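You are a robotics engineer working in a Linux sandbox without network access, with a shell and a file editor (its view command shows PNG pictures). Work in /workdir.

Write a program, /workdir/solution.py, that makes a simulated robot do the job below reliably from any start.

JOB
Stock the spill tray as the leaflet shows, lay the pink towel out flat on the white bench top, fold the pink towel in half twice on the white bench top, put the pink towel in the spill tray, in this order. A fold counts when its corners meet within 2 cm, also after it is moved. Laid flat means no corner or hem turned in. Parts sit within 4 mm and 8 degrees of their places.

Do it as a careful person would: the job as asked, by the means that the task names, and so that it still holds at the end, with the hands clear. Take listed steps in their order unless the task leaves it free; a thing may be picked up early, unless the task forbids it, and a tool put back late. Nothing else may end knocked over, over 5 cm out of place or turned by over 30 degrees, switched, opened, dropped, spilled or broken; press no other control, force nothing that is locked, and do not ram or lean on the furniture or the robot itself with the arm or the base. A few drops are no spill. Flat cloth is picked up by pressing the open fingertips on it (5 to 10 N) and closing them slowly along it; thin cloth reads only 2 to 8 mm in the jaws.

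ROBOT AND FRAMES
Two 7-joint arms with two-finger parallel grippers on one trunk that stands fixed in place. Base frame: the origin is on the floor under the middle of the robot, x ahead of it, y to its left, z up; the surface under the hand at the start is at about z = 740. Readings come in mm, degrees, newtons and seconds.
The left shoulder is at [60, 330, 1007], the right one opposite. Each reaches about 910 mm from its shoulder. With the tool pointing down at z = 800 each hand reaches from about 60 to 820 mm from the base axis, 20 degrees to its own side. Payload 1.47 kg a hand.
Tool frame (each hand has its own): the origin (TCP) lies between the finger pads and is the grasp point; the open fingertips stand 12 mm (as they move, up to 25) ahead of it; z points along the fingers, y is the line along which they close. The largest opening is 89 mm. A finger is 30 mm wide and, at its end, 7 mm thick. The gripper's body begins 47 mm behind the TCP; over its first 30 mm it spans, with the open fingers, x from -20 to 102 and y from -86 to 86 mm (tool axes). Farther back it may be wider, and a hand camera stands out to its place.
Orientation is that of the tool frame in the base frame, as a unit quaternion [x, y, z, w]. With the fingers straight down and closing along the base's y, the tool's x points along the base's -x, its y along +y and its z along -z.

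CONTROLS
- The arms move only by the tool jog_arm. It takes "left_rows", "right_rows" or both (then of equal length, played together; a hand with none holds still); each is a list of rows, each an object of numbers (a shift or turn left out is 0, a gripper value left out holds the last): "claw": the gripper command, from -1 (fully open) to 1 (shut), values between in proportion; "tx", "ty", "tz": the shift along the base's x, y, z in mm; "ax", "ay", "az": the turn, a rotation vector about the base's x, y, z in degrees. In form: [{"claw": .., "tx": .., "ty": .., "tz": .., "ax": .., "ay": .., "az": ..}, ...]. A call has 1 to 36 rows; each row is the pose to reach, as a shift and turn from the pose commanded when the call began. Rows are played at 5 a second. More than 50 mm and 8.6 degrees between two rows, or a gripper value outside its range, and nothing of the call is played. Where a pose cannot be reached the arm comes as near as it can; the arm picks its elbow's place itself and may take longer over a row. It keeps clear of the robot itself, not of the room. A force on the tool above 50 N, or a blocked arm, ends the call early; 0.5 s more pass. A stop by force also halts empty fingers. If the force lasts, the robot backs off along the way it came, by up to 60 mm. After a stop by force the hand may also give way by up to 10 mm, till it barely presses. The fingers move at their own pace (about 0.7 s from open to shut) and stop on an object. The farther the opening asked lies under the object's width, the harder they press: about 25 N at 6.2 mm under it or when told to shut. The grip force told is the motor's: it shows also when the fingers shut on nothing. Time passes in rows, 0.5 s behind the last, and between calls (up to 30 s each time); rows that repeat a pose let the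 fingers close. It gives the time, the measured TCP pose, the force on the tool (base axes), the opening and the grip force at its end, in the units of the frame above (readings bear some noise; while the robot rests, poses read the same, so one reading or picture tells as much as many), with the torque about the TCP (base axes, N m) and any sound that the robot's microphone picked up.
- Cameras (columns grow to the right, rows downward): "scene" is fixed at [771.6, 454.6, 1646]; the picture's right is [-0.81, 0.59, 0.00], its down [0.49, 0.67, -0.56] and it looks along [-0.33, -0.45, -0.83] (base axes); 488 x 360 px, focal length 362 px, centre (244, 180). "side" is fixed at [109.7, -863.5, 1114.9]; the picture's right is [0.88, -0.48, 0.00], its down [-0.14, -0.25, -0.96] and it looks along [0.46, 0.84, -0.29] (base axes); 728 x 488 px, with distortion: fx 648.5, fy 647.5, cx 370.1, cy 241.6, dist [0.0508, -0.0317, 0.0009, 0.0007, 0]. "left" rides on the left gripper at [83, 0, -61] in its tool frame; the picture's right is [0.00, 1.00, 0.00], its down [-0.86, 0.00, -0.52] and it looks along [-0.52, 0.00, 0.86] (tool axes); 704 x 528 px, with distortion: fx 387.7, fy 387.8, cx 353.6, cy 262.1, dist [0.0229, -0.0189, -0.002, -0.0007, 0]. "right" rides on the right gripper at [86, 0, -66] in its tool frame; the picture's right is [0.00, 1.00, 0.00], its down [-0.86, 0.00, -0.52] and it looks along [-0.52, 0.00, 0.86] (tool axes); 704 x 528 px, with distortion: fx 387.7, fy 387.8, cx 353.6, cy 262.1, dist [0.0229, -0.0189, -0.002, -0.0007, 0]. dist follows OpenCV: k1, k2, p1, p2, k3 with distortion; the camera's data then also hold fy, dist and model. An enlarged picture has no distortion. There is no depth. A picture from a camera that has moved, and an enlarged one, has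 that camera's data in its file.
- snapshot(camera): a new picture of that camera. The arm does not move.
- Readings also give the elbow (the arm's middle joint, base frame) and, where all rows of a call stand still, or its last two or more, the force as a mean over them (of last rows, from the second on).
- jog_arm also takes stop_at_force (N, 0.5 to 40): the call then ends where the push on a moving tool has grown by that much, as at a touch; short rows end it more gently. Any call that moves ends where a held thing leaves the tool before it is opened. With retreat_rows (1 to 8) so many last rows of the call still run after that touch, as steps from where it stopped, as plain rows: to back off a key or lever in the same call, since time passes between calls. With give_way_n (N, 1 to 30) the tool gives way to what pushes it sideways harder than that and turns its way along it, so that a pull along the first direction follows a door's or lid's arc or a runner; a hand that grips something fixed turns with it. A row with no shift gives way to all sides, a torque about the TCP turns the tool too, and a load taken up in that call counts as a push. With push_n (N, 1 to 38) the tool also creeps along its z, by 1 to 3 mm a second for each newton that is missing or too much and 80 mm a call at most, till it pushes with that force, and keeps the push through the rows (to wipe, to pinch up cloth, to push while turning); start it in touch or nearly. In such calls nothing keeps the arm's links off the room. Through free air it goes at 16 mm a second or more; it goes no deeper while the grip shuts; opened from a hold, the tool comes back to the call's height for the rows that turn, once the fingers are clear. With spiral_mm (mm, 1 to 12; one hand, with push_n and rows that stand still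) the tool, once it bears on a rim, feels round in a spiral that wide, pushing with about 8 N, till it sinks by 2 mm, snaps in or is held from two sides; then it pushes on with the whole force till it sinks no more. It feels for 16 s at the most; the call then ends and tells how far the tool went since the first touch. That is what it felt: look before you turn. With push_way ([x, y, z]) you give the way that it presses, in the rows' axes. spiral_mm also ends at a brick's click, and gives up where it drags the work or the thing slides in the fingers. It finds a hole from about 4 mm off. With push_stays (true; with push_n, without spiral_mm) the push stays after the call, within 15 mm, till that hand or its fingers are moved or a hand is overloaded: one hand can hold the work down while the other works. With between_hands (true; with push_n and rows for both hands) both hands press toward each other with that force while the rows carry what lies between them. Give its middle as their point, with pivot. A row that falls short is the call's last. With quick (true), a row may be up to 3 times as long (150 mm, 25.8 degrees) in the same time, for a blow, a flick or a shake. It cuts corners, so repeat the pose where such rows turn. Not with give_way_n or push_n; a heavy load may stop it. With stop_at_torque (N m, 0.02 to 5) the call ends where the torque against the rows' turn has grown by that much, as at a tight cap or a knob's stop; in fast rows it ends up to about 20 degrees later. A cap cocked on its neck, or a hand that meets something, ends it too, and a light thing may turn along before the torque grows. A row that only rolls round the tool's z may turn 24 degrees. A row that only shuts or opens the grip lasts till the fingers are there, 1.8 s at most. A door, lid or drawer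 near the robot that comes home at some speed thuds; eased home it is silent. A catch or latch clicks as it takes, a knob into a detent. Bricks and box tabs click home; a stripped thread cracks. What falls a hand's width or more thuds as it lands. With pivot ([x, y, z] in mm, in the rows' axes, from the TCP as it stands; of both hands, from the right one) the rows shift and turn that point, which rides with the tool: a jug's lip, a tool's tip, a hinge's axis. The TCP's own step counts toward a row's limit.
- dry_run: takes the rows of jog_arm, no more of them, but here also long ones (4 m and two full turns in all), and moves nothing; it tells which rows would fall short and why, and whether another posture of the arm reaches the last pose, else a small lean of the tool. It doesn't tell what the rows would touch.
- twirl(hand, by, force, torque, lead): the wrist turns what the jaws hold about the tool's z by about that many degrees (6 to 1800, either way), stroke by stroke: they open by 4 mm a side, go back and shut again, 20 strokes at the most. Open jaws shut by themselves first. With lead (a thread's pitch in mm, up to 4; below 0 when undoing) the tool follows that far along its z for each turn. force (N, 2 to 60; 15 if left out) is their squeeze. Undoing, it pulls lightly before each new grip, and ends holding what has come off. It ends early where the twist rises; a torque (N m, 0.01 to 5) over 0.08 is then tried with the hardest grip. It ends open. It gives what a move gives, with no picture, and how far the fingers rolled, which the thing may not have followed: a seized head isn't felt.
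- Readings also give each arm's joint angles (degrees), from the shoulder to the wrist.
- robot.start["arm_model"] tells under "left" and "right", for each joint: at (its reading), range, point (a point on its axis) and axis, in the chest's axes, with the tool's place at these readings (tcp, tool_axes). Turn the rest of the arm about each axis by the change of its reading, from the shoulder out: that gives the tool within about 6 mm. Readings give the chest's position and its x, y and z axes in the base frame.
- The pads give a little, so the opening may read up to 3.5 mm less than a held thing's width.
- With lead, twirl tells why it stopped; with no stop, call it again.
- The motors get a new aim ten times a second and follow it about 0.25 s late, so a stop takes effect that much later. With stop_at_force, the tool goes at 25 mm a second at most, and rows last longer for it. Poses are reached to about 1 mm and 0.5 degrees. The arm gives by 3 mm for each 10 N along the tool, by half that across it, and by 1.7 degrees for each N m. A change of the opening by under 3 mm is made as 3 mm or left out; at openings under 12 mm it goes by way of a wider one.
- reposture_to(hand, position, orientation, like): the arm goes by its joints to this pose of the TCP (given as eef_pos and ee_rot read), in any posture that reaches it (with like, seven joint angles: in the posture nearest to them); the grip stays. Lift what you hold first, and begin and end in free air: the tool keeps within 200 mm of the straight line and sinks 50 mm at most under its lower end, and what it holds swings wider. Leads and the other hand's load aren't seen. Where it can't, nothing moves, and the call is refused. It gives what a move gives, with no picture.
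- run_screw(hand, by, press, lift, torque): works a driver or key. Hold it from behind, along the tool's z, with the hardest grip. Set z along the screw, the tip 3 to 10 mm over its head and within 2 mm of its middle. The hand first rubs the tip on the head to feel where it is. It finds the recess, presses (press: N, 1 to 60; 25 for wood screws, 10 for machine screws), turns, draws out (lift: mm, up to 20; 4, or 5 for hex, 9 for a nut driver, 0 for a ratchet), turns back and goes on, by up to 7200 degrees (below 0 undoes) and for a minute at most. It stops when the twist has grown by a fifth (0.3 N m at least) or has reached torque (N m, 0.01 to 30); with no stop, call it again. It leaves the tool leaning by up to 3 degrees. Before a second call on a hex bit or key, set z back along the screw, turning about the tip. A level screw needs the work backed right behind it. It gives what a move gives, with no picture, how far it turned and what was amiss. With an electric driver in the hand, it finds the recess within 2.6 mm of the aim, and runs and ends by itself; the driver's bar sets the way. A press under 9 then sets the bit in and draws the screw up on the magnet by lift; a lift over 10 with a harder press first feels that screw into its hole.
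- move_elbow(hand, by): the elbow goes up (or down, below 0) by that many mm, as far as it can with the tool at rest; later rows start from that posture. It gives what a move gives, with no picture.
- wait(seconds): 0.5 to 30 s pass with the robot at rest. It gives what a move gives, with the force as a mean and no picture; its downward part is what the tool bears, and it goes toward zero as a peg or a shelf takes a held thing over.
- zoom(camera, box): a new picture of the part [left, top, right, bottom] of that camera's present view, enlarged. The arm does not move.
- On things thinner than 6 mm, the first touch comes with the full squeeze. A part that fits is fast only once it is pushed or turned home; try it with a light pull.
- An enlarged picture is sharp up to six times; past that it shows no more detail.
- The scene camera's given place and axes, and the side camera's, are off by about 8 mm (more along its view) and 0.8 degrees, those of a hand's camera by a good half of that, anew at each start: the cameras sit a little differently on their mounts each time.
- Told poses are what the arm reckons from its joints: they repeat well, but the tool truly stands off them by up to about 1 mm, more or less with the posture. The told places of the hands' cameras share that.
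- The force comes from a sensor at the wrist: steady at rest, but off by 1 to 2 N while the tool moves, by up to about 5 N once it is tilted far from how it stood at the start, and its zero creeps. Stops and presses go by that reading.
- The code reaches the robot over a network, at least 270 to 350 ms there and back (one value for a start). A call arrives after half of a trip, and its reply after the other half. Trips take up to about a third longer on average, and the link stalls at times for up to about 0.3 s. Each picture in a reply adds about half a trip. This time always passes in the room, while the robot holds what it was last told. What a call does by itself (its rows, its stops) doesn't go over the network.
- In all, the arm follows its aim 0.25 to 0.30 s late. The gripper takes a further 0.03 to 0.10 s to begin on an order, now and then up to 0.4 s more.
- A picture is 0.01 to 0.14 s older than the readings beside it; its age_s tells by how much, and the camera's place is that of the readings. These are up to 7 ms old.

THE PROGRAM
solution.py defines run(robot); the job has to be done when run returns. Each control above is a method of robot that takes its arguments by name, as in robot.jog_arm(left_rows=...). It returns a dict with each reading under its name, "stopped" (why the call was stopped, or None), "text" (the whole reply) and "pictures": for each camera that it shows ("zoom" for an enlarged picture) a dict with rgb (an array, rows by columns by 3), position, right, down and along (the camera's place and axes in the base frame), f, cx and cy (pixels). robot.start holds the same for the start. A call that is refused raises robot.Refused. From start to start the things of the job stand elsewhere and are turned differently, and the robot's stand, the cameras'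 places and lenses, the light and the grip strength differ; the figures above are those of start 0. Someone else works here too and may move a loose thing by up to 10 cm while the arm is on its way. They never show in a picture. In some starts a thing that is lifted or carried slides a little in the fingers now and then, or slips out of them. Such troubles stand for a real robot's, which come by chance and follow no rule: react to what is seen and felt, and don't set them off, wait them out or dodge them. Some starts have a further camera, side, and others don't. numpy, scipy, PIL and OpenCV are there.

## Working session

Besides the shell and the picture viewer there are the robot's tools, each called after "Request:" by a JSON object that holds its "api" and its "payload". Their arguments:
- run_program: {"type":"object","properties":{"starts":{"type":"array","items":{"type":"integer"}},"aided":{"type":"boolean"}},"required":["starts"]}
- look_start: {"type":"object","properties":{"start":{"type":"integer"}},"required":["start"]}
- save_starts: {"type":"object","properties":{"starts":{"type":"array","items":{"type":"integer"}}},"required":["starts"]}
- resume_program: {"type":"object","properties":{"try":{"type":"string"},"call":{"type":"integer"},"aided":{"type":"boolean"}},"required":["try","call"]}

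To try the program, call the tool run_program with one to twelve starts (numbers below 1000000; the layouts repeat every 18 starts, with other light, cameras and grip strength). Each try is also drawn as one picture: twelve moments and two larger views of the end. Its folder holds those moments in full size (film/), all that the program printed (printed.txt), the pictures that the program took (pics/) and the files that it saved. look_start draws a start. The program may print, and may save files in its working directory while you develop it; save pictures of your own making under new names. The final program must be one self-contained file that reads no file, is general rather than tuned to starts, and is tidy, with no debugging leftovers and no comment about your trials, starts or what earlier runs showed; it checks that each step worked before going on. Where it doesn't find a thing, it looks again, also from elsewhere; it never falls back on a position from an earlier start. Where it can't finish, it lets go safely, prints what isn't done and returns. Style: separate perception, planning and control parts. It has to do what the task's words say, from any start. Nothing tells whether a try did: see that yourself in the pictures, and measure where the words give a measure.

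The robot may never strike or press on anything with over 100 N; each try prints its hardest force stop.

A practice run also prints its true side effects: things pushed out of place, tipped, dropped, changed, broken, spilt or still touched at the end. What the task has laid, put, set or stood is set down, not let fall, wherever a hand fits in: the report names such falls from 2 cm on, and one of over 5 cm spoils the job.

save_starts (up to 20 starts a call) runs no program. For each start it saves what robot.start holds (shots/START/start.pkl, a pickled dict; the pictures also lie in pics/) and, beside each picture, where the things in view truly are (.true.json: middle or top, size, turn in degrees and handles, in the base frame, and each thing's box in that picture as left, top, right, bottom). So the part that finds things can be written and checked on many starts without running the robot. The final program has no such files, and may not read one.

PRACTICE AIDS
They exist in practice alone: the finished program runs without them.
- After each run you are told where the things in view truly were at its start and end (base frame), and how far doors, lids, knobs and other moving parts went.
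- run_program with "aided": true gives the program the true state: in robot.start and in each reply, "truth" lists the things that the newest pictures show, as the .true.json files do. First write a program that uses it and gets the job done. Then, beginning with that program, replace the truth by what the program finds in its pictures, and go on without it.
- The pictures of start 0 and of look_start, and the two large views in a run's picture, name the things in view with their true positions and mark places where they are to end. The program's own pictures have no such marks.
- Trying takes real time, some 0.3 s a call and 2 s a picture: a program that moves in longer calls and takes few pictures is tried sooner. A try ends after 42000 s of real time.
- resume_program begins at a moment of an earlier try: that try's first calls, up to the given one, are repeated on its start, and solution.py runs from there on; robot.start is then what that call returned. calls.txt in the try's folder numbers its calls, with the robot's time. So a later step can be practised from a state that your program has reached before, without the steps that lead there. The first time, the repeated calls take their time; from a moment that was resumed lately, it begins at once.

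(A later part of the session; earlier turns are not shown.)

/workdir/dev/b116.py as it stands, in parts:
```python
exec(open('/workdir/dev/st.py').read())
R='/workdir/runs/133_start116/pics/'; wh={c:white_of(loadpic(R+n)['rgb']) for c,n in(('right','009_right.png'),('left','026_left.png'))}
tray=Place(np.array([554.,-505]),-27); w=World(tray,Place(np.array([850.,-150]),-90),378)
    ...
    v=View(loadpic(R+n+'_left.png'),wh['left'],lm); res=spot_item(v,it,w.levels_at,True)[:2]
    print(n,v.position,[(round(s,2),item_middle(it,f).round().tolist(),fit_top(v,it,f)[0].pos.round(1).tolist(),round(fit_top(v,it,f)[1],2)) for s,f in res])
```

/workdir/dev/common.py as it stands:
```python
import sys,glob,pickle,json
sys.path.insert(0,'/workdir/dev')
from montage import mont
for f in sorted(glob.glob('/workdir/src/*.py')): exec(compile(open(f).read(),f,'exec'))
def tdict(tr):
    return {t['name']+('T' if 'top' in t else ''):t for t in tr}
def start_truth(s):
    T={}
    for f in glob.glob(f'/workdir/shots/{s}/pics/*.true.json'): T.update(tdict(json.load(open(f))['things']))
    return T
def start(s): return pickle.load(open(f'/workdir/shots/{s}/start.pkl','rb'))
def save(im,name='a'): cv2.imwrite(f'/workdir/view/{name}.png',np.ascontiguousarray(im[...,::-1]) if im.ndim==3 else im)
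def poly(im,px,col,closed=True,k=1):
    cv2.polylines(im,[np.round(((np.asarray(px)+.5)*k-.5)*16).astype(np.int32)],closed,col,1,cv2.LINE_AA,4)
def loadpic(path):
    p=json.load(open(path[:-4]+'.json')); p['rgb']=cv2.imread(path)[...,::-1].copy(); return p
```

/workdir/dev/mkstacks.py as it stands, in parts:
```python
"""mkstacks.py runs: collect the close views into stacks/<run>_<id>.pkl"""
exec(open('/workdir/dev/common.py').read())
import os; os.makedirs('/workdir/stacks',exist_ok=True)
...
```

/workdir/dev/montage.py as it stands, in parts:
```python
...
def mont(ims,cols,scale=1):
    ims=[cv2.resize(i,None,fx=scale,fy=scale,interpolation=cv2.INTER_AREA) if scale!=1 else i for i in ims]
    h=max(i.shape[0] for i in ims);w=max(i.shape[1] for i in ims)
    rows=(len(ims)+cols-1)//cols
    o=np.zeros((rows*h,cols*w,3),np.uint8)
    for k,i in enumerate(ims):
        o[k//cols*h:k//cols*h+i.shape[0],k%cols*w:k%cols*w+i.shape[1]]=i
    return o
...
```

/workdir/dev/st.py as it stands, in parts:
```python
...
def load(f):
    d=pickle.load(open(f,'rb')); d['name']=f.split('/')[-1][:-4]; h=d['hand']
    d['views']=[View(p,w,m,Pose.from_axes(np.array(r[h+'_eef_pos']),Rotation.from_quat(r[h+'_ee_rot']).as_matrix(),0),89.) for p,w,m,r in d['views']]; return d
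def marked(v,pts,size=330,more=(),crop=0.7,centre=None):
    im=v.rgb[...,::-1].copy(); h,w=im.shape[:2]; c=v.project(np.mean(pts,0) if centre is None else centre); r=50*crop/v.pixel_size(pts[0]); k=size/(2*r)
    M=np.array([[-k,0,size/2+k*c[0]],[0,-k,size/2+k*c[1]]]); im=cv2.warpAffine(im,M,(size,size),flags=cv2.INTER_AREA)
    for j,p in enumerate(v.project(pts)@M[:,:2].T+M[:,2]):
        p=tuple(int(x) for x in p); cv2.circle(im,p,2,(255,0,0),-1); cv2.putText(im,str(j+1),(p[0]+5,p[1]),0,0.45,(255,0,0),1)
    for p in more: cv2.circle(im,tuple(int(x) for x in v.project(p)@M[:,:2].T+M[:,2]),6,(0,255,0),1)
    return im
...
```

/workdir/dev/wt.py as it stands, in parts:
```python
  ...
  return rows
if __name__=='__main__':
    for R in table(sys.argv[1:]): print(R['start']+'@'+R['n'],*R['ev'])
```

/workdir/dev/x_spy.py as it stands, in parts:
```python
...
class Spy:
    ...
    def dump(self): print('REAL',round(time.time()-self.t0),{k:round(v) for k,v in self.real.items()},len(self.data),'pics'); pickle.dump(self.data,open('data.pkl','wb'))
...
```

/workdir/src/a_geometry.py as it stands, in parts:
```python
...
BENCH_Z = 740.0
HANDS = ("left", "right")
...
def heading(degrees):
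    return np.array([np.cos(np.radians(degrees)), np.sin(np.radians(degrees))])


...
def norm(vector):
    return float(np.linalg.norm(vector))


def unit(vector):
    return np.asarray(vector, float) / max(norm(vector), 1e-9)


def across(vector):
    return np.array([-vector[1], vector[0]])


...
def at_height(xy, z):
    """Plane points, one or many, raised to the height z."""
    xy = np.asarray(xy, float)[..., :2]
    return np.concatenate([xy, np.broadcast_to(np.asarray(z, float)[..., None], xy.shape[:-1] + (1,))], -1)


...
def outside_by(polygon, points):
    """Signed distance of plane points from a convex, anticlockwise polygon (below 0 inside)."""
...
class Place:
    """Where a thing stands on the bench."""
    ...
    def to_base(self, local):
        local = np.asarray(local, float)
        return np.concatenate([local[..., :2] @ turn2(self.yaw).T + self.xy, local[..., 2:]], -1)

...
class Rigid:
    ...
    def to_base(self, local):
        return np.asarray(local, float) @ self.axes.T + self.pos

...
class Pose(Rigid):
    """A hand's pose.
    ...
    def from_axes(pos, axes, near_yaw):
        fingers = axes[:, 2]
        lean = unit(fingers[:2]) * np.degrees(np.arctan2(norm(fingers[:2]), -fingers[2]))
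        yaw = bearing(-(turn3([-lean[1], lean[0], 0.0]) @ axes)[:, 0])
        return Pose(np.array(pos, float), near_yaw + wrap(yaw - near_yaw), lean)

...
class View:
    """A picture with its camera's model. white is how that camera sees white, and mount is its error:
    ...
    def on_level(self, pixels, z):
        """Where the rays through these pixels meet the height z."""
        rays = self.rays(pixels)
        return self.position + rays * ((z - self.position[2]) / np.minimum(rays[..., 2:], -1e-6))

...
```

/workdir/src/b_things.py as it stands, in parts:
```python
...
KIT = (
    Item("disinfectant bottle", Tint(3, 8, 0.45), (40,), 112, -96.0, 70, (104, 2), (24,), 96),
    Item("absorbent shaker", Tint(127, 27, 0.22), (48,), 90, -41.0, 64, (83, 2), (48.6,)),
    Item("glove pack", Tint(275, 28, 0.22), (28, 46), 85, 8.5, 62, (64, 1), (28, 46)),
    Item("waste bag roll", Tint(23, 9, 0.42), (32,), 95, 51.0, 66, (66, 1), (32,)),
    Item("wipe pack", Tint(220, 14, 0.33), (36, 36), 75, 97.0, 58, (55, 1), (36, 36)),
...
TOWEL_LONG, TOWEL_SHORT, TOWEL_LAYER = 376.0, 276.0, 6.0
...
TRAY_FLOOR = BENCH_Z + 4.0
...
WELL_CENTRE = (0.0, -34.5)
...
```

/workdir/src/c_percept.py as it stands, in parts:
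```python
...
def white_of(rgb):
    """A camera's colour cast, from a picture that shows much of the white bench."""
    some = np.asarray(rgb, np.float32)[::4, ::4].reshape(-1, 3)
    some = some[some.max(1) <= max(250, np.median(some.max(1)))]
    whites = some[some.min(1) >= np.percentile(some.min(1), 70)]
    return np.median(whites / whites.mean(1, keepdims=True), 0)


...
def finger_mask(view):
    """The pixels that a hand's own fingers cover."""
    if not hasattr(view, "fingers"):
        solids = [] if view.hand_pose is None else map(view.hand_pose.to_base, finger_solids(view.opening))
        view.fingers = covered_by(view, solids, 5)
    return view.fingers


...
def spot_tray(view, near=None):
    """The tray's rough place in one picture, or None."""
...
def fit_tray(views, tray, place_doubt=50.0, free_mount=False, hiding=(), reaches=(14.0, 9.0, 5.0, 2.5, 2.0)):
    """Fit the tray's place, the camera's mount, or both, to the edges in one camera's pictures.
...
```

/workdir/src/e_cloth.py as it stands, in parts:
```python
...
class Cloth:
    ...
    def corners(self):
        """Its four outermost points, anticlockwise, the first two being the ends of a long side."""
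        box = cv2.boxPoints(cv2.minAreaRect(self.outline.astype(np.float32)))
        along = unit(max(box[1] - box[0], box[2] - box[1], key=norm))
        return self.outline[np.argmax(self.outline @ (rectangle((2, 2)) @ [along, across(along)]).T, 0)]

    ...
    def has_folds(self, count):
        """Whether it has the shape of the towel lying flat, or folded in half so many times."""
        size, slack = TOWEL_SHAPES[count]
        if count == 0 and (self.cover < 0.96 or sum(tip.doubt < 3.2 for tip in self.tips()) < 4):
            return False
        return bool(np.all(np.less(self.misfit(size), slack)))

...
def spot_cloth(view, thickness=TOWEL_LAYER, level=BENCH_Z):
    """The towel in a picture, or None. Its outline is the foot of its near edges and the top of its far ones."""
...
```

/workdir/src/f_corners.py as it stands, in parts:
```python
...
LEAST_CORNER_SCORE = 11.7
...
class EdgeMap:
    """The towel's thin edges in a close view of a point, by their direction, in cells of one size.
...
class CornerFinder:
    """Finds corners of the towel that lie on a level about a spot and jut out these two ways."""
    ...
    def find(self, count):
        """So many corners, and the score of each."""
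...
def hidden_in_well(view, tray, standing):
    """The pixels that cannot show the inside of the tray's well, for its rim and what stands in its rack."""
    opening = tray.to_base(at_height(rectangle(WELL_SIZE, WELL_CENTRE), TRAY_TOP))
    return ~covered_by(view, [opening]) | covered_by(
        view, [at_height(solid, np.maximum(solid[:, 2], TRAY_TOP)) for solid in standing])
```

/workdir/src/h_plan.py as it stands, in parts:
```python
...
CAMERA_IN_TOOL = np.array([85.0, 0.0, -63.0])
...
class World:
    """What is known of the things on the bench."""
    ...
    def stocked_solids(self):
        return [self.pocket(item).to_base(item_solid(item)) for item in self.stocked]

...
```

```bash
cd /workdir && export OMP_NUM_THREADS=1 OPENBLAS_NUM_THREADS=1; cat > dev/un.py <<'E'
"""un.py batch part: corners of every inspection of an unaided batch -> /tmp/un_<batch>_<start>.pkl"""
exec(open('/workdir/dev/common.py').read())
import os
def hand_pose(p):
    A=np.array([p['right'],p['down'],p['along']]).T; T=np.array([[0,1,0],[-.857,0,-.515],[-.515,0,.857]]).T
    ax=Rotation.from_matrix(A@T.T).as_matrix(); return Pose.from_axes(np.array(p['position'])-ax@CAMERA_IN_TOOL,ax,0)
def do(run):
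    fs=sorted(glob.glob(run+'/pics/*.png'),key=lambda f:int(os.path.basename(f).split('_')[0])); fs=[f for f in fs if '/000_' not in f]
    cam=lambda f:f.split('_')[-1][:-4]
    by={c:[f for f in fs if cam(f)==c] for c in HANDS}; wh={c:white_of(loadpic(by[c][0])['rgb']) for c in HANDS}
    k=next(i for i,f in enumerate(fs) if cam(f)=='left'); cal=[View(loadpic(f),wh['right']) for f in fs[k-4:k]]
    tray=spot_tray(View(loadpic(fs[k-5]),wh['right'])); tray,m,sh=fit_tray(cal,tray,free_mount=True)
    M={'right':m,'left':fit_tray([View(loadpic(f),wh['left']) for f in by['left'][:2]],tray,place_doubt=0.0,free_mount=True)[1]}
    w=World(tray,Place(np.array([850.,-150]),-90),378); w.stocked=list(KIT)
    def V(f,c=None,g=None): c=c or cam(f); p=loadpic(f); return View(p,wh[c],M[c],hand_pose(loadpic(g) if g else p),89.)
    zs=[i for i,f in enumerate(fs) if cam(f)=='zoom']; groups=[]
    num=lambda i:int(os.path.basename(fs[i]).split('_')[0])
    def aim(i):
        p=json.load(open(fs[i][:-4]+'.json')); p['rgb']=cv2.imread(fs[i]); v=View(p,wh['right']); return v.on_level(np.array(v.rgb.shape[1::-1])/2.,754.)
    for i in zs:
        if groups and num(i)-num(groups[-1][-1])<9 and norm(aim(i)-aim(groups[-1][-1]))<70: groups[-1].append(i)
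        else: groups.append([i])
    out=[]
    for g in groups:
        pt=np.median([aim(i) for i in g],0); intray=outside_by(w.well,pt[:2])[0]<5; level=TRAY_FLOOR if intray else BENCH_Z; cloth=None
        for j in range(g[0]-3,g[0]-7,-1):
            if cam(fs[j]) not in HANDS: continue
            c=spot_cloth(V(fs[j]),4*TOWEL_LAYER,level)
            if c and c.is_whole and c.has_folds(2): cloth=c; break
        if cloth is None: print('no cloth',run,num(g[0])); continue
        cs=cloth.corners(); k=np.linalg.norm(cs-pt[:2],axis=1).argmin(); cs=np.roll(cs,1-k,0); way=unit(cs[0]+cs[1]-cs[2]-cs[3])
        o=np.array([way,across(way)]); spot=at_height(cs[1],level); point=spot+at_height(-8*o.sum(0),2*TOWEL_LAYER)
        vs=[V(fs[i],cam(fs[i-1]),fs[i-1]) for i in g]
        maps=[EdgeMap(v,point,hidden_in_well(v,tray,w.stocked_solids()) if intray else finger_mask(v)) for v in vs]
        co,sc=CornerFinder(maps,spot,o).find(4)
        out.append(dict(n=num(g[0]),tray=intray,corners=co,scores=sc,out=o,spot=spot,outline=cloth.outline,cs=cs,place=(tray.xy,tray.yaw),files=[(fs[i],cam(fs[i-1])) for i in g],over=fs[j],M=M,wh=wh))
    pickle.dump(out,open('/tmp/un_%s.pkl'%run.split('/')[-1].replace('start',''),'wb'))
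if __name__=='__main__':
    for run in sorted(glob.glob('/workdir/runs/'+sys.argv[1]+'_*'))[int(sys.argv[2])::2]: do(run)
E
time (python3 dev/un.py 133 0 & python3 dev/un.py 133 1; wait)
cat > dev/un2.py <<'E'
exec(open('/workdir/dev/common.py').read())
for f in sorted(glob.glob('/tmp/un_%s_*.pkl'%sys.argv[1])):
    print(f)
    for d in pickle.load(open(f,'rb')):
        o=np.argsort(d['corners'][:,2]); c=d['corners'][o]; s=d['scores'][o]; loc=(c[:,:2]-d['spot'][:2])@d['out'].T
        T=Place(*d['place']); e=''
        if d['tray']: e='end %+d at %s'%(np.sign(d['out'][0]@heading(T.yaw)),((d['spot'][:2]-T.to_base(WELL_CENTRE))@d['out'].T).round().astype(int))
        print(' %4d %s %d'%(d['n'],'T' if d['tray'] else 'B',len(d['files'])),' '.join('(%3d %3d %2d)%s'%(*l,z-d['spot'][2],' ' if k>LEAST_CORNER_SCORE else '?') for l,z,k in zip(loc,c[:,2],s)),'M %2.0f'%pdist(c[s>LEAST_CORNER_SCORE,:2]).max(initial=0),e)
E
python3 dev/un2.py 133; grep -n "WELL_SIZE\|^TOWEL" src/b_things.py
```

```text
/tmp/un_133_108.pkl
  546 B 7 (-16  -2  3)  (-14  -1 11)  ( -6   0 17)  ( -9   0 30)  M 10 
  591 T 7 (-12  -1  3)  (  7  -2 13)  (  0  -3 14)? (  3   0 24)  M 20 end -1 at [76 62]
  761 B 9 (-10  -2  3)  ( -2   1 19)  (-17  -9 20)? (-16  -5 28)  M 16 
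  808 T 7 (-10   7  3)  (  4   6 15)  (-11   1 19)  (-11   3 26)  M 18 end -1 at [86 59]
  998 B 7 ( -8  -2  3)  (  0   1 14)  (-11  -6 18)  (-12   0 28)  M 13 
 1043 T 7 (  3  10  3)  (  9   0  8)  (  3   5 13)  (-12   6 29)  M 22 end -1 at [89 54]
 1219 B 9 ( -8   0  3)  ( -3  -1 11)  ( -3   1 21)  (-12  -5 26)  M 11 
 1265 T 7 ( -1   3  3)  (  8  -1  6)  (  4   4 19)  (  0  -1 26)  M 11 end -1 at [79 57]
/tmp/un_133_109.pkl
  410 B 7 ( -8   0  3)  ( -5   5 10)  (  4   3 16)  ( -8   0 27)  M 14 
  457 T 7 ( -5   1  3)  ( -3   6  8)  (  0   2 12)  (-16   1 26)  M 17 end -1 at [92 53]
  601 B 8 ( -9   0  3)  (  5   0 12)  (  6   2 20)? (  1  -1 24)  M 15 
  646 T 7 (  0   2  3)  (  1   4  7)  (  0   3 10)? (  0   4 15)  M  3 end -1 at [87 53]
  832 B 9 ( -1  -5  3)  (  4  -5 11)? (  5   0 15)  ( -3  -5 24)  M 11 
  880 T 7 ( -1   0  5)? (  0   4 12)  (-11   5 15)? ( -8   0 22)  M  9 end -1 at [88 56]
 1091 B 8 ( -4  -6  3)? ( -2   0  5)  (  4   2 19)  ( -7  -8 26)  M 16 
 1137 B 9 ( -2   2  3)  (  0   4 10)? (  5   5 15)  ( -6   0 26)  M 13 
 1184 B 8 (  0   5  3)  (  6   5 15)  ( -7   0 19)? ( -5   1 26)  M 12 
 1228 T 7 (-20   9  3)  ( -8   4  4)  (  0   3 12)  (-16   2 24)  M 21 end -1 at [94 52]
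 1389 B 8 (  2  -5  3)? ( -3   9 10)  (  5   2 14)  (  2   0 21)  M 11 
 1433 T 7 ( -7   8  3)  (  1   4  6)  ( -4   1  8)? (  0   4 15)  M 10 end -1 at [81 47]
/tmp/un_133_110.pkl
  527 B 7 ( -9   6 11)  (-27  -3 17)? (  0   0 18)  (-24  -1 23)  M 24 
  708 B 8 ( -6  -3  3)  ( -2  -2 11)? (  0   0 19)  ( -9  -5 23)  M 10 
  755 T 9 (  3   4  4)  (  3   0  9)  (  7  -1 18)  ( -4  -9 22)  M 16 end -1 at [83 60]
/tmp/un_133_111.pkl
  302 B 9 ( -6   0  3)  ( -1   2 10)  (  2   0 15)  (-10  -1 28)  M 12 
  351 T 8 (  0   7  4)  (-11  12  4)  (  6   5 12)  (-10   8 28)  M 19 end -1 at [87 55]
  507 B 9 ( -6  -2  3)  ( -3   2 10)  ( -4  -4 15)? ( -2   0 22)  M  7 
  555 T 8 (  8   3  3)  (  4  -3  6)? ( 10   4  7)? (  8   5 11)  M  1 end -1 at [74 54]
  726 B 9 ( -8  -2  3)  ( -6   0  8)? (  3   0 13)  ( -2  -8 21)  M 13 
  773 T 8 (  2   0  3)  (  8   5 10)  (  9   0 12)? (  1   1 20)  M  8 end -1 at [79 56]
 1080 B 9 ( -4   0  3)  ( -2   1 10)  (  0   0 18)  (-12   0 24)  M 12 
 1127 T 8 (  0  10  3)  (  7   5  9)  (  4   4 16)  ( -9   7 25)  M 17 end -1 at [89 55]
/tmp/un_133_112.pkl
  338 B 9 ( -7  -1  3)  (  0  -1 10)? (  0   0 16)  (-11  -2 27)  M 11 
  388 T 7 (  7  -2  3)  ( -5   3  4)  (  4   4 16)  (-12   6 26)  M 23 end +1 at [89 50]
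  766 B 8 (-19  -2  3)  (  5   1 11)  (-15   4 11)  ( -9  -2 21)  M 24 
  963 B 9 (-10   2  3)  ( -6   1 10)  (  0   1 15)  ( -7  -1 24)  M 10 
 1011 T 6 (  1  -1  3)  (-10   6  3)  ( 12   0 11)  (  3  -1 23)  M 25 end +1 at [75 57]
 1198 B 8 (-12  -5  3)  (-10   0  9)? (  0   0 18)  (-12  -4 22)  M 14 
 1243 T 6 ( -6   3  3)? (  1   4  4)? (  6   7 11)  (-12   7 18)  M 18 end +1 at [84 50]
 1378 B 9 (-21   0  3)  ( -2   1  7)  ( -1   3 13)? ( -4   0 23)  M 19 
 1575 B 8 (-15  -3  3)  (-15  -1 10)? ( -1   0 19)  (-17  -2 21)  M 17 
 1750 B 8 ( -9  -3  3)  ( -6   0 10)  ( -1   0 19)  (-19 -18 24)  M 25 
 1970 B 9 ( -6   0  3)  (  0  -6  4)? ( -2   1  9)  (  0   0 15)  M  8 
 2271 B 9 ( -9   0  3)  ( -2  -1  7)  (  0   1 13)  ( -4  -2 27)  M  9 
 2319 T 6 (-10   0  3)  (  6  -3  5)  (  7   0 11)  (  3  -1 27)  M 18 end +1 at [76 59]
 2560 B 9 (-16   2  3)  (  3   1 10)  (-15   4 10)  ( -5  -2 20)  M 21 
 2781 B 9 ( -8   0  3)  ( -6   1  9)  (  1   1 14)  (-10  -8 21)  M 15 
 2953 B 8 (  7   0  3)  (-40   6  3)  (-34   5  7)  (  1   0 16)  M 49 
 3072 B 9 ( -7   0  3)  ( -2   0 11)  (  0   1 17)  (-16   0 21)  M 17 
 3119 T 6 (  3   2  3)  ( -8  10  6)  (  8   4  8)  (-13   5 22)  M 21 end +1 at [90 52]
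 3265 B 9 ( -4  -2  3)  (  0   1  8)  (  2   0 15)  ( -8  -5 26)  M 13 
 3312 T 7 ( -6   6  3)  (  6   3  7)  (  5   6 19)  ( -8   1 27)  M 15 end +1 at [88 55]
/tmp/un_133_113.pkl
  357 B 8 (-15  -2  3)  ( -1   1 17)  (-12 -12 20)  (-12  -7 28)  M 18 
  406 T 9 (-16   0  3)  (  1   3 14)  (-16  -8 15)? ( -9  -4 25)  M 19 end -1 at [90 59]
  570 B 8 ( -5  -2  3)  (  0   0 10)  (  0   0 18)  (-17  -1 24)  M 16 
  617 T 9 (-14  11  3)  (  0   4  8)  (  0   6 14)  (-17   3 23)  M 18 end -1 at [95 54]
/tmp/un_133_114.pkl
  343 B 8 ( -2   0  5)  ( -1   2 12)  (  4   0 19)  (-22  -4 22)  M 27 
  625 B 9 ( -2  -6  3)  (  0  -1 11)? (  4  -1 16)  ( -7  -6 22)  M 13 
  672 T 8 (-15   4  3)  (  7   4 14)  (-14   5 14)? (-10   2 23)  M 22 end +1 at [87 64]
  887 B 9 ( -1   0  3)  (  1   1  9)  (  4  -1 17)  ( -7  -6 27)  M 12 
  934 T 8 (-12   6  3)  (  1   7  7)  (  3   3 15)  (-12   6 27)  M 17 end +1 at [88 58]
/tmp/un_133_115.pkl
  411 B 8 ( -8   1  3)  ( -3   1  8)? (  2   2 15)  ( -7  -5 22)  M 12 
  458 T 7 (-15   2  3)  (  1   3 11)  (-10   5 14)  ( -5   3 22)  M 17 end -1 at [85 56]
/tmp/un_133_116.pkl
/tmp/un_133_117.pkl
  378 B 7 ( -4  -1  3)  ( -4  -1  9)? (  2   0 15)  (-11  -1 25)  M 13 
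  424 T 6 (-17  13  3)  ( -3   9  5)  (  4   5 11)  (-11   6 25)  M 23 end -1 at [91 53]
  570 B 8 ( -4  -2  3)  (  2  -1 15)  ( -9 -13 19)? (-10 -10 24)  M 15 
  617 T 6 (-15   8  3)  (  2   1  8)  (  5   5 14)  (-14   4 22)  M 20 end -1 at [90 51]
  744 B 8 ( -5  -5  3)  ( -5  -2 11)? (  2  -2 14)  (-12  -6 21)  M 15 
  791 T 6 (  0   5  3)  (  4   0  8)? (  3   3 14)  (-13   8 24)  M 18 end -1 at [91 56]
 1001 B 8 ( -6   7  3)  ( -5  10  9)  (  2   0 15)  ( -8  -4 20)  M 14 
 1045 T 6 (-12  10  3)  (  5   0 14)  (  0  -9 19)? (  1   0 25)  M 20 end -1 at [80 49]
 1176 B 8 ( -5   0  3)  ( -1   2 11)  (  0  -2 14)  (-22  -1 28)  M 23 
 1348 B 8 ( -3  -2  3)  ( -5   2  8)  (  1   0 18)  ( -9  -6 24)  M 12 
 1394 T 6 (-14   9  3)  ( -2   5  3)  (  5   4 16)  ( -5   2 21)  M 19 end -1 at [87 54]
 1553 B 8 (-11  -3  3)  ( -3  -6  8)  ( -4   0 16)  ( -6  -2 29)  M  9 
 1599 T 6 ( -6  -3  3)  (  8  -3  8)  (  9  -1 14)  (  3  -1 26)  M 15 end -1 at [78 61]
/tmp/un_133_118.pkl
  411 B 7 (-11   0  3)  (  2   1 15)  (-12   2 17)? (-10   0 25)  M 14 
  455 T 9 (-20   6  3)  (  1   2 10)  (-10   5 18)? ( -9   6 22)  M 22 end -1 at [96 51]
  625 B 9 ( -5  -2  3)  (  1  -7  8)  (  3   1 16)  ( -7  -5 26)  M 13 
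  674 T 9 (-16  11  4)  (  1  -2  6)  ( -2   6 13)  (-17   5 26)  M 23 end -1 at [97 53]
  896 B 8 (-16   1  3)  (  2   3 12)  ( -2  -1 15)  (  2   1 21)  M 18 
  943 T 9 (-18   3  3)  (  0   2  4)? (  2   5  9)  ( -2   3 16)  M 21 end -1 at [88 51]
 1116 B 7 (-13   1  6)  (  6   1  9)  (  0  -1 15)? (  4   1 20)  M 19 
 1294 B 8 (-14   1  3)  (  8   3  9)  (-18   6 10)  ( -9 -11 21)  M 26 
 1480 B 7 (-11  -2  3)  (  6   0 13)  ( -2 -10 15)? (  0  -7 23)  M 17 
 1525 T 9 (-22  -1  3)? (  2   1  5)  ( -6  -6 11)  ( -2  -4 20)  M 11 end -1 at [84 53]
 1743 B 8 ( -4  -1  3)  (  0   0  9)? (  3   0 14)  ( -8   0 25)  M 11 
 1789 T 9 (-29  13  3)  (  0   4  6)  (  2   0 11)  (-12   1 23)  M 34 end -1 at [88 52]
 1941 B 7 ( -3  -3  3)? (  2   3 10)  (  5   3 18)  (  0   0 23)  M  6 
 1987 T 9 (-18   3  3)  (-12   0  4)? (  0   5  8)  ( -4   5 20)  M 20 end -1 at [90 53]
 2215 B 8 ( -8  -3  3)  (  4   0 14)  ( -2  -2 20)? ( -4   0 28)  M 14 
 2261 T 9 (-21   0  3)  (  0   2 10)  ( -6   5 16)? ( -4   8 21)  M 22 end -1 at [89 49]
 2423 B 8 ( -1  -3  3)  ( -8   0 11)? (  3   2 14)  ( -5  -1 22)  M  9 
 2470 T 9 (-11   3  3)  (  4  -9  7)  (  1   3 13)  ( -8   5 23)  M 21 end -1 at [92 52]
 2659 B 7 (  4  -5  3)  (  7   2 11)  ( -8  -5 14)? ( -4  -2 21)  M 13 
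 2705 T 9 ( -1  -2  3)  (  0   3  7)  (-11   3 12)? ( -8   5 19)  M 11 end -1 at [90 53]
/tmp/un_133_119.pkl
  345 B 8 ( -8   0  3)  ( -3   1  9)  (  1   1 17)  (-22   0 24)  M 25 
  547 B 8 ( -6  -3  3)? ( -5   3 10)  (  1   0 14)  ( -3  -6 22)  M  9 
  595 T 8 ( -6   3  3)  (  1   3  6)  ( -6   6 12)? ( -4  -4 19)  M  9 end +1 at [87 56]
  794 B 8 ( -3  -3  3)  ( -3   0 11)  (  0  -1 19)  ( -7  -5 24)  M  8 
  841 T 8 (-16   0  3)? (  0   7 14)  ( -4  -1 14)? ( -1   0 21)  M  7 end +1 at [84 53]
 1021 B 8 ( -9  -5  3)  ( -1 -14 16)? (  1   0 17)  ( -1 -10 26)  M 12 
 1068 T 8 ( -1   0  3)? (  1   5 12)  (  0  -2 18)  (  2   5 26)? M  7 end +1 at [84 54]
 1347 B 8 ( -6  -1  3)  (  0   0 10)  (  0   0 17)  ( -7  -3 25)  M  9 
 1393 T 8 ( -1   0  3)? ( -5   7  5)  (  1   3 10)  ( -6   0 24)  M  9 end +1 at [88 47]
 1539 B 7 ( -7  -3  3)  ( -7   0 11)  ( -2   0 22)  (-27  -2 25)  M 26 
 1693 B 8 (-16  -7  3)? (-15 -15 11)? (  3   0 16)  ( -8  -8 21)  M 14 
 1738 T 8 (  3   1  3)  (-15  -7  6)? (-13  -5  9)? (-11  -3 12)  M 16 end +1 at [88 48]
 1859 B 8 ( -3  -1  3)  (  0  -1  9)  (  1   0 17)  ( -6  -1 25)  M  8 
 1905 T 8 ( -9   8  3)  ( -2   6  4)  (  0   6 13)  ( -4   6 26)  M 10 end +1 at [83 49]
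62:TOWEL_LONG, TOWEL_SHORT, TOWEL_LAYER = 376.0, 276.0, 6.0
70:WELL_SIZE = (240.0, 191.0)
127:    rack = depth / 2 - WELL_CENTRE[1] - WELL_SIZE[1] / 2
real	2m4.257s
user	3m42.962s
sys	0m3.677s
```

```bash
cd /workdir && ls -lt dev/x_*.py | awk '{print $5,$6,$7,$8,$9}' | head -12; cat dev/x_spy.py dev/x_towel.py dev/x_var.py dev/x_whole.py
```

```text
13 Jan 4 14:00 dev/x_var.py
1748 Jan 4 14:00 dev/x_whole.py
1266 Jan 4 13:35 dev/x_res.py
4395 Jan 4 10:55 dev/x_loop.py
13772 Jan 4 10:38 dev/x_carry.py
7184 Jan 4 08:48 dev/x_towel.py
624 Jan 4 01:01 dev/x_rs.py
1139 Jan 3 22:56 dev/x_all.py
8718 Jan 3 11:38 dev/x_carry_old.py
4321 Jan 3 09:01 dev/x_spy.py
439 Jan 3 07:52 dev/x_stock.py
1613 Jan 3 07:19 dev/x_e6.py

import pickle, time, traceback
np.set_printoptions(suppress=True, linewidth=200, precision=1)
class Spy:
    """Development wrapper: keeps the truth and the pictures."""
    def __init__(self, robot):
        self._r=robot; self.start=robot.start; self.Refused=robot.Refused; self.T={}; self.n=0; self.data=[]; self.reading=robot.start; self.rig=None; self.real={}; self.t0=time.time()
        self._note(robot.start)
    def _note(self,r):
        for t in r.get('truth',[]):
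            if 'centre' in t: self.T[t['name']]=t
    def __getattr__(self,name):
        def f(**k):
            t0=time.time(); r=getattr(self._r,name)(**k); self.n+=1; self._note(r); self.real[name]=self.real.get(name,0)+time.time()-t0
            if 'left_eef_pos' in r: self.reading=r
            if r.get('stopped'): print('  [%d] stopped: %s'%(self.n,r['stopped'][:90]))
            for c,p in r.get('pictures',{}).items():
                cam=k.get('camera',c)
                self.data.append(dict(tag=str(self.n),cam=cam,pic=p,truth=r.get('truth',[]),white=None if self.rig is None else self.rig.whites.get(cam),mount=None if self.rig is None or cam not in HANDS else self.rig.mounts[cam].copy(),reading={a:b for a,b in self.reading.items() if a not in('pictures','truth','text')}))
            return r
        return f
    def dump(self): print('REAL',round(time.time()-self.t0),{k:round(v) for k,v in self.real.items()},len(self.data),'pics'); pickle.dump(self.data,open('data.pkl','wb'))
    def err(self,name,place,period=360):
        t=self.T.get(name)
        return None if t is None or place is None else '%s %.1f z%d tilt%d'%((place.xy-t['centre'][:2]).round(1),wrap(place.yaw-t['yaw'],period),t['foot_top_z'][0],t['tilt'])
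    def ferr(self,item,f):
        t=self.T.get(item.name)
        return None if t is None or f is None else '%s %.1f %s | z%d tilt%d'%((item_middle(item,f)-t['centre']).round(1),0 if item.is_round else wrap(f.yaw-t['yaw'],90),'up' if f.is_upright else 'LYING %d'%f.yaw,t['foot_top_z'][0],t['tilt'])
def trace(spy,obj,name,show=lambda r,*a,**k:r):
    f=getattr(obj,name) if not isinstance(obj,dict) else obj[name]
    def g(*a,**k):
        r=f(*a,**k); print('  [%d t%d] %s'%(spy.n,spy.reading['time'],name),show(r,*a,**k)); return r
    if isinstance(obj,dict): obj[name]=g
    else: setattr(obj,name,g)
def trace_stock(spy,w,st):
    def inh(it):
        t=spy.T.get(it.name); return t and ((w.rig.pose('right').to_local(t['centre'])-[0,0,it.grip_height-it.height/2]).round(1),t['tilt'])
    trace(spy,st,'measure',lambda r,h,it:(h,it.name[:8],spy.ferr(it,r)))
    trace(spy,st,'search',lambda r,it:spy.ferr(it,w.world.loose.get(it)))
    trace(spy,st,'take',lambda r,it,g,fp:(g.hand,r is not None,'lean',round(norm(g.pose.lean)),fp))
    trace(spy,st,'relay',lambda r,it,g:spy.ferr(it,w.world.loose.get(it)))
    trace(spy,st,'as_held',lambda r,it,g:((r.held.pos-g.held.pos).round(1),'true',inh(it)))
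    trace(spy,st,'insert',lambda r,it,g:(r,(w.rig.pose('right').pos-pocket_pose(w.world,it).pos).round(1)))
    trace(spy,st.seat.__func__.__globals__,'refine_tray',lambda r,*a:spy.err('spill tray',r))
    trace(spy,st.seat.__func__.__globals__,'fit_tray',lambda r,*a,**k:round(float(r[2]),2))
    trace(spy,st,'make_room')
    f=w.rig.follow
    def follow(paths,*a,**k):
        r=f(paths,*a,**k)
        if r==FELL_SHORT: print('  [%d] FELL SHORT'%spy.n,{h:(w.rig.pose(h).pos.round(),p[-1].pos.round(),round(p[-1].yaw),w.rig.reading[h+'_joint angles']) for h,p in paths.items()},[b for a,b in w.rig.reading.items() if 'reach' in a])
        return r
    w.rig.follow=follow
def do_stock(spy,w):
    st=Stocker(w); trace_stock(spy,w,st)
    w.survey()
    print('mounts',{h:w.rig.mounts[h].round(2).tolist() for h in HANDS},'tray',spy.err('spill tray',w.world.tray),'leaf',spy.err('leaflet',w.world.leaflet),w.world.front_x,w.rig.reading['time'])
    for it,p in w.world.loose.items(): print('  ',it.name,spy.ferr(it,p))
    for it in KIT:
        st.stock(it); print('STOCKED',it.name,spy.ferr(it,w.world.pocket(it)),w.rig.reading['time'],spy.n)
    print('STATE',[[*map(float,p.xy.round(1)),round(float(p.yaw),1)] for p in (w.world.tray,w.world.leaflet)]+[w.world.front_x,[w.rig.mounts[h].round(2).tolist() for h in HANDS],[[round(float(x),3) for x in w.rig.whites[h]] for h in HANDS]])
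def corners(spy): return np.array(spy.T['pink towel']['own_corners']) if 'pink towel' in spy.T else np.zeros((4,3))
def tinfo(spy):
    t=spy.T.get('pink towel')
    if not t: return ''
    c=corners(spy); d=np.linalg.norm(c[:,None,:2]-c[None,:,:2],axis=2)
    return 'open %.2f top %d z%s d01,12,23,30,02,13 %s'%(t['lies_open'],t['top_z'],(c[:,2]-743).astype(int).tolist(),[int(d[a,b]) for a,b in((0,1),(1,2),(2,3),(3,0),(0,2),(1,3))])
def rel(spy,way):
    """folded once: top corner minus bottom corner (out, along +y), near -y first; twice: L2..L4 minus L1 (out, toward the loose edge)"""
    c=corners(spy); A=np.array([way,across(way)]).T
    if np.ptp(c[:,:2]@A,axis=0).max()<120:
        order=ORDER or list(np.argsort(c[:,2])); c=c[order]; A[:,1]*=np.sign((c[:,:2].mean(0)-spy.T['pink towel']['centre'][:2])@A[:,1])
        d=np.linalg.norm(c[:,None,:2]-c[None,:,:2],axis=2).max()
        return ' REL %s z%s max %d'%(((c[1:,:2]-c[0,:2])@A).round().astype(int).tolist(),(c[:,2]-c[0,2]).astype(int).tolist(),d)
    A[:,1]*=np.sign(A[1,1]); i=np.argsort(c[:,1]); r=[sorted(i[k:k+2],key=lambda j:BOTTOM.index(j) if BOTTOM else c[j,2]) for k in(0,2)]
    ORDER[:]=[r[1][0],r[1][1],r[0][1],r[0][0]]
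    return ' REL %s'%np.array([(c[b,:2]-c[a,:2])@A for a,b in r]).round().astype(int).tolist()
ORDER=[]; BOTTOM=[]
def which(spy,xy):
    d=np.linalg.norm(corners(spy)[:,:2]-xy[:2],axis=1); return '%d@%d'%(d.argmin(),d.min())
def trace_towel(spy,w,f):
    H=f.hands; G=f.finish.__func__.__globals__
    inwell=lambda r:outside_by(w.world.well,r.middle)[0]<0
    def obs(r,folds=0,*a):
        c=r.corners(); sides=np.linalg.norm(np.roll(c,-1,0)-c,axis=1)
        return 'f%d cover %.2f mid %s ang %d sides %s mis %s dbt %s | %s'%(folds,r.cover,r.middle.astype(int),wrap(bearing(c[1]-c[0])-90,180),sides.round().astype(int),np.array(r.misfit(TOWEL_SHAPES[folds][0])).round().astype(int),np.sort([t.doubt for t in r.tips()])[:4].max(initial=0).round(1),tinfo(spy)[:18 if folds else 999]+(rel(spy,-f.fold_faces)+(' well %.0f %s'%(outside_by(w.world.well,r.outline).max(),(w.world.tray.to_local(r.middle)-WELL_CENTRE).round()) if inwell(r) else '') if folds else ''))
    trace(spy,H,'observe',obs)
    g=H.pinch
    def pinch(poses,pn):
        tags={h:which(spy,p.pos) for h,p in poses.items()}
        try: g(poses,pn)
        except Mishap: print('  [%d] take FAILED'%spy.n,tags,{h:w.rig.pose(h).pos.round() for h in poses}); raise
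        print('  [%d] take'%spy.n,tags,{h[0]:w.rig.opening(h) for h in poses})
    H.pinch=pinch
    p0=w.rig.press
    def press(hands,*a):
        r=p0(hands,*a)
        if min(w.rig.opening(h) for h in hands)<3 or len(hands)==1: print('  [%d] press'%spy.n,{h[0]:(w.rig.opening(h),w.rig.pose(h).pos[2],w.rig.force(h)[2]) for h in hands})
        return r
    w.rig.press=press
    trace(spy,H,'stretch',lambda r,room,hold,span:('span',round(r),'side',hold.side))
    pl=w.rig.play
    def play(paths,ops,**k):
        pl(paths,ops,**k)
        if ops[-1]==0: print('  [%d] scoop'%spy.n,{h[0]:(w.rig.opening(h),round(w.rig.force(h)[2],1)) for h in paths})
    w.rig.play=play
    def local(sps):
        out={}
        for h,sp in sps.items():
            c=corners(spy); c=c[np.argsort(np.linalg.norm(c[:,:2]-sp.pos[:2],axis=1))[:2 if f.folds==0 else 4]]
            if f.folds: c=corners(spy)[ORDER]
            else: c=c[np.argsort(c[:,2])]
            out[h[0]]=np.c_[(c[:,:2]-sp.pos[:2])@np.array([sp.way,across(sp.way)]).T,c[:,2]-743].round().astype(int).tolist()
        return str(out if f.folds==0 else out.get('r','left only')).replace(' ','')
    spy.local=local
    trace(spy,H,'follow_edge',lambda r,cloth,sps,*a:({h[0]:r[h].round().tolist() for h in r},local({h:sps[h].shifted(r[h]) for h in r})))
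    def cb(r,e):
        c=corners(spy); BOTTOM[:]=list(np.argsort(c[:,2])); t=c[BOTTOM[:2]]; t=t[np.argsort(-t[:,1])]
        return str((r[1],(r[0].middle-e.middle)[:2].round().tolist(),round(r[0].way-90),'seen-true',[(r[0].spot(h)-x)[:2].round().tolist() for h,x in zip(HANDS,t)])).replace('.0','')
    trace(spy,H,'lower_edge',cb)
    sd=H.smooth_down
    def smooth(hands,*a,**k):
        P={h:w.rig.pose(h).pos for h in hands}; c=corners(spy); I={h:min(BOTTOM[2:] if f.folds==0 and BOTTOM else range(4),key=lambda i:norm(c[i]-P[h])) for h in hands}; ops=[w.rig.opening(h) for h in hands]; sd(hands,*a,**k); c2=corners(spy)
        print('  [%d] smooth'%spy.n,ops,str({h[0]:[(x[I[h]]-P[h]).round().astype(int).tolist() for x in(c,c2)] for h in hands}).replace(' ',''))
    H.smooth_down=smooth
    lg=H.let_go
    def let_go(sps,steps):
        print('  [%d] before release'%spy.n,local(sps),w.rig.force('right').round()); lg(sps,steps); print('  [%d] after release'%spy.n,local(sps))
    H.let_go=let_go
    spy.hang=None
    trace(spy,f,'shake_out',lambda r,*a:''); trace(spy,f,'recover',lambda r,*a:'')
    c0=H.carry
    def carry(paths,*a):
        try: c0(paths,*a)
        except Mishap: print('  [%d] carry LOST'%spy.n,{h[0]:(w.rig.opening(h),w.rig.pose(h).pos.round(),p[-1].pos.round()) for h,p in paths.items()}); raise
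        if spy.hang is not None and len(paths)==1:
            p=w.rig.pose('right'); sp=spy.hang; spy.hang=None; way=turn2(p.yaw-sp.yaw)@sp.way; c=corners(spy)[ORDER]-p.to_base([0,0,25])
            print('  [%d] hanging'%spy.n,str(np.c_[c[:,:2]@np.array([way,across(way)]).T,c[:,2]].round().astype(int).tolist()).replace(' ',''),'lean',(p.lean@np.array([way,across(way)]).T).round())
    H.carry=carry
def do_towel(spy,w,more=lambda *a:0):
    f=Folder(w); trace_towel(spy,w,f); G=f.finish.__func__.__globals__; G['MOST_GOES']=15
    more(spy,w,f); p0=f.put_in_tray
    def put(*a):
        r=p0(*a)
        if r: f.spread=lambda *a:1/0
        return r
    f.put_in_tray=put
    f.finish(); print('DONE',spy.n,tinfo(spy))
def snap(rig,point,half=110,cams=('side','scene')):
    for cam in cams:
        if cam not in FIXED:
            try: FIXED[cam]=View(rig.robot._r.snapshot(camera=cam)['pictures'][cam],np.ones(3))
            except Exception: FIXED[cam]=None
        v=FIXED[cam]
        if v is None: continue
        px=v.project(np.array(point,float)); r=half/v.pixel_size(point); h,w_=v.rgb.shape[:2]
        box=[max(px[0]-r*1.3,0),max(px[1]-r,0),min(px[0]+r*1.3,w_),min(px[1]+r,h)]
        if box[2]-box[0]>10 and box[3]-box[1]>10: rig.call('zoom',camera=cam,box=[int(b) for b in box]); return
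FIXED={}
def closeup(w,hand,point,outward,elev,dist=230,half=55):
    rig=w.rig; point=np.array(point,float)
    eye=point+dist*at_height(outward*np.cos(np.radians(elev)),np.sin(np.radians(elev)))
    lean=max(90-elev-35,0); p=Pose(eye,wound(hand,eye,bearing(-outward)),-lean*outward); p=replace(p,pos=eye-p.axes@CAMERA_IN_TOOL)
    if not can_take(hand,p) or not Room(w.world).fits({hand:[p]},89): print('  cannot view',hand,elev,p.pos.round(),round(p.yaw)); return
    w.park(OTHER[hand])
    if abs(rig.pose(hand).yaw-p.yaw)>100 or rig.is_at(hand,parking(hand)): w.swing_over(hand,p)
    rig.move(hand,p,opening=89); v=rig.look(hand); px=v.project(point); r=max(half/v.pixel_size(point),44)
    rig.call('zoom',camera=hand,box=[int(b) for b in (px[0]-r*4/3,px[1]-r,px[0]+r*4/3,px[1]+r)])
SECONDS=6000


def spied(robot):
    import sys; sys.stdout=open('log.txt','w',buffering=1)
    spy=Spy(robot); G=Folder.finish.__globals__; kept=[]; W0,S0,F0=G['Worker'],G['Stocker'],G['Folder']; box={'s':0}
    def worker(r): w=box['w']=W0(r); spy.rig=w.rig; return w
    def stocker(w):
        st=S0(w); trace_stock(spy,w,st); trace(spy,st,'stock',lambda r,it:'STOCKED %s %s'%(it.name,spy.ferr(it,w.world.pocket(it)))); return st
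    def folder(w):
        f=F0(w); trace_towel(spy,w,f); H=f.hands; g=H.corner_gap; o=H.observe
        def gap(spot,outs):
            spy.data=[]; r=g(spot,outs); box['s']+=1; kind='tray' if spot[2]>741 else 'bench'
            for e in spy.data:
                if 'dist' not in e['pic'] or not np.any(e['pic']['dist']): kept.append(dict(e,kind=kind,stack=box['s'],xy=spot[:2],out=unit(outs.sum(0)),way=outs[0],order=list(ORDER),outline=None,cycle=0,hand=e['cam']))
            print('  [%d] GAP'%spy.n,kind,r and round(r,1),box.pop('sc',None),rel(spy,outs[0])); return r
        def observe(folds=0):
            if time.time()-spy.t0>SECONDS and not folds: raise Trouble('dev time is up')
            spy.data=[]; r=o(folds)
            if folds: kept.append(spy.data[-1])
            return r
        H.corner_gap,H.observe=gap,observe; find=CornerFinder.find
        def find2(self,n): r=find(self,n); box['sc']=(len(self.maps),r[1].round().tolist()); return r
        CornerFinder.find=find2
        for name in('fold_once','fold_again','put_in_tray'): trace(spy,f,name,lambda r,*a:'' if r else 'NO PLAN')
        return f
    G.update(Worker=worker,Stocker=stocker,Folder=folder)
    try: plain_run(spy)
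    except Exception: traceback.print_exc(file=sys.stdout)
    spy.data=kept; spy.dump()
plain_run,run=run,spied
```

```bash
cd /workdir && export OMP_NUM_THREADS=1 OPENBLAS_NUM_THREADS=1; cat > dev/un3.py <<'E'
exec(open('/workdir/dev/st.py').read())
ims=[]
for a in sys.argv[2:]:
    s,n=a.split(':'); d=[d for d in pickle.load(open('/tmp/un_%s_%s.pkl'%(sys.argv[1],s),'rb')) if d['n']==int(n)][0]
    vs=[View(loadpic(f),d['wh'][h],d['M'][h]) for f,h in d['files']]; pts=d['corners'][np.argsort(d['corners'][:,2])]
    h=d['over'].split('_')[-1][:-4]; ims.append(marked(View(loadpic(d['over']),d['wh'][h],d['M'][h]),pts,300,crop=2.6,centre=at_height(d['outline'].mean(0),760)))
    def dirn(v): r=unit(v.position-d['spot']); return np.append(d['out']@r[:2],r[2])
    for want in ([.1,.75,.65],[.37,.8,.47],[.8,.37,.47]):
        v=max(vs,key=lambda v:dirn(v)@want); vs.remove(v); ims.append(marked(v,pts,300,crop=.9))
cv2.imwrite('/workdir/view/a.png',mont(ims,4))
E
python3 dev/un3.py 133 118:455 118:1789 118:1987 117:424 109:1433
```

```text
(no output)
```

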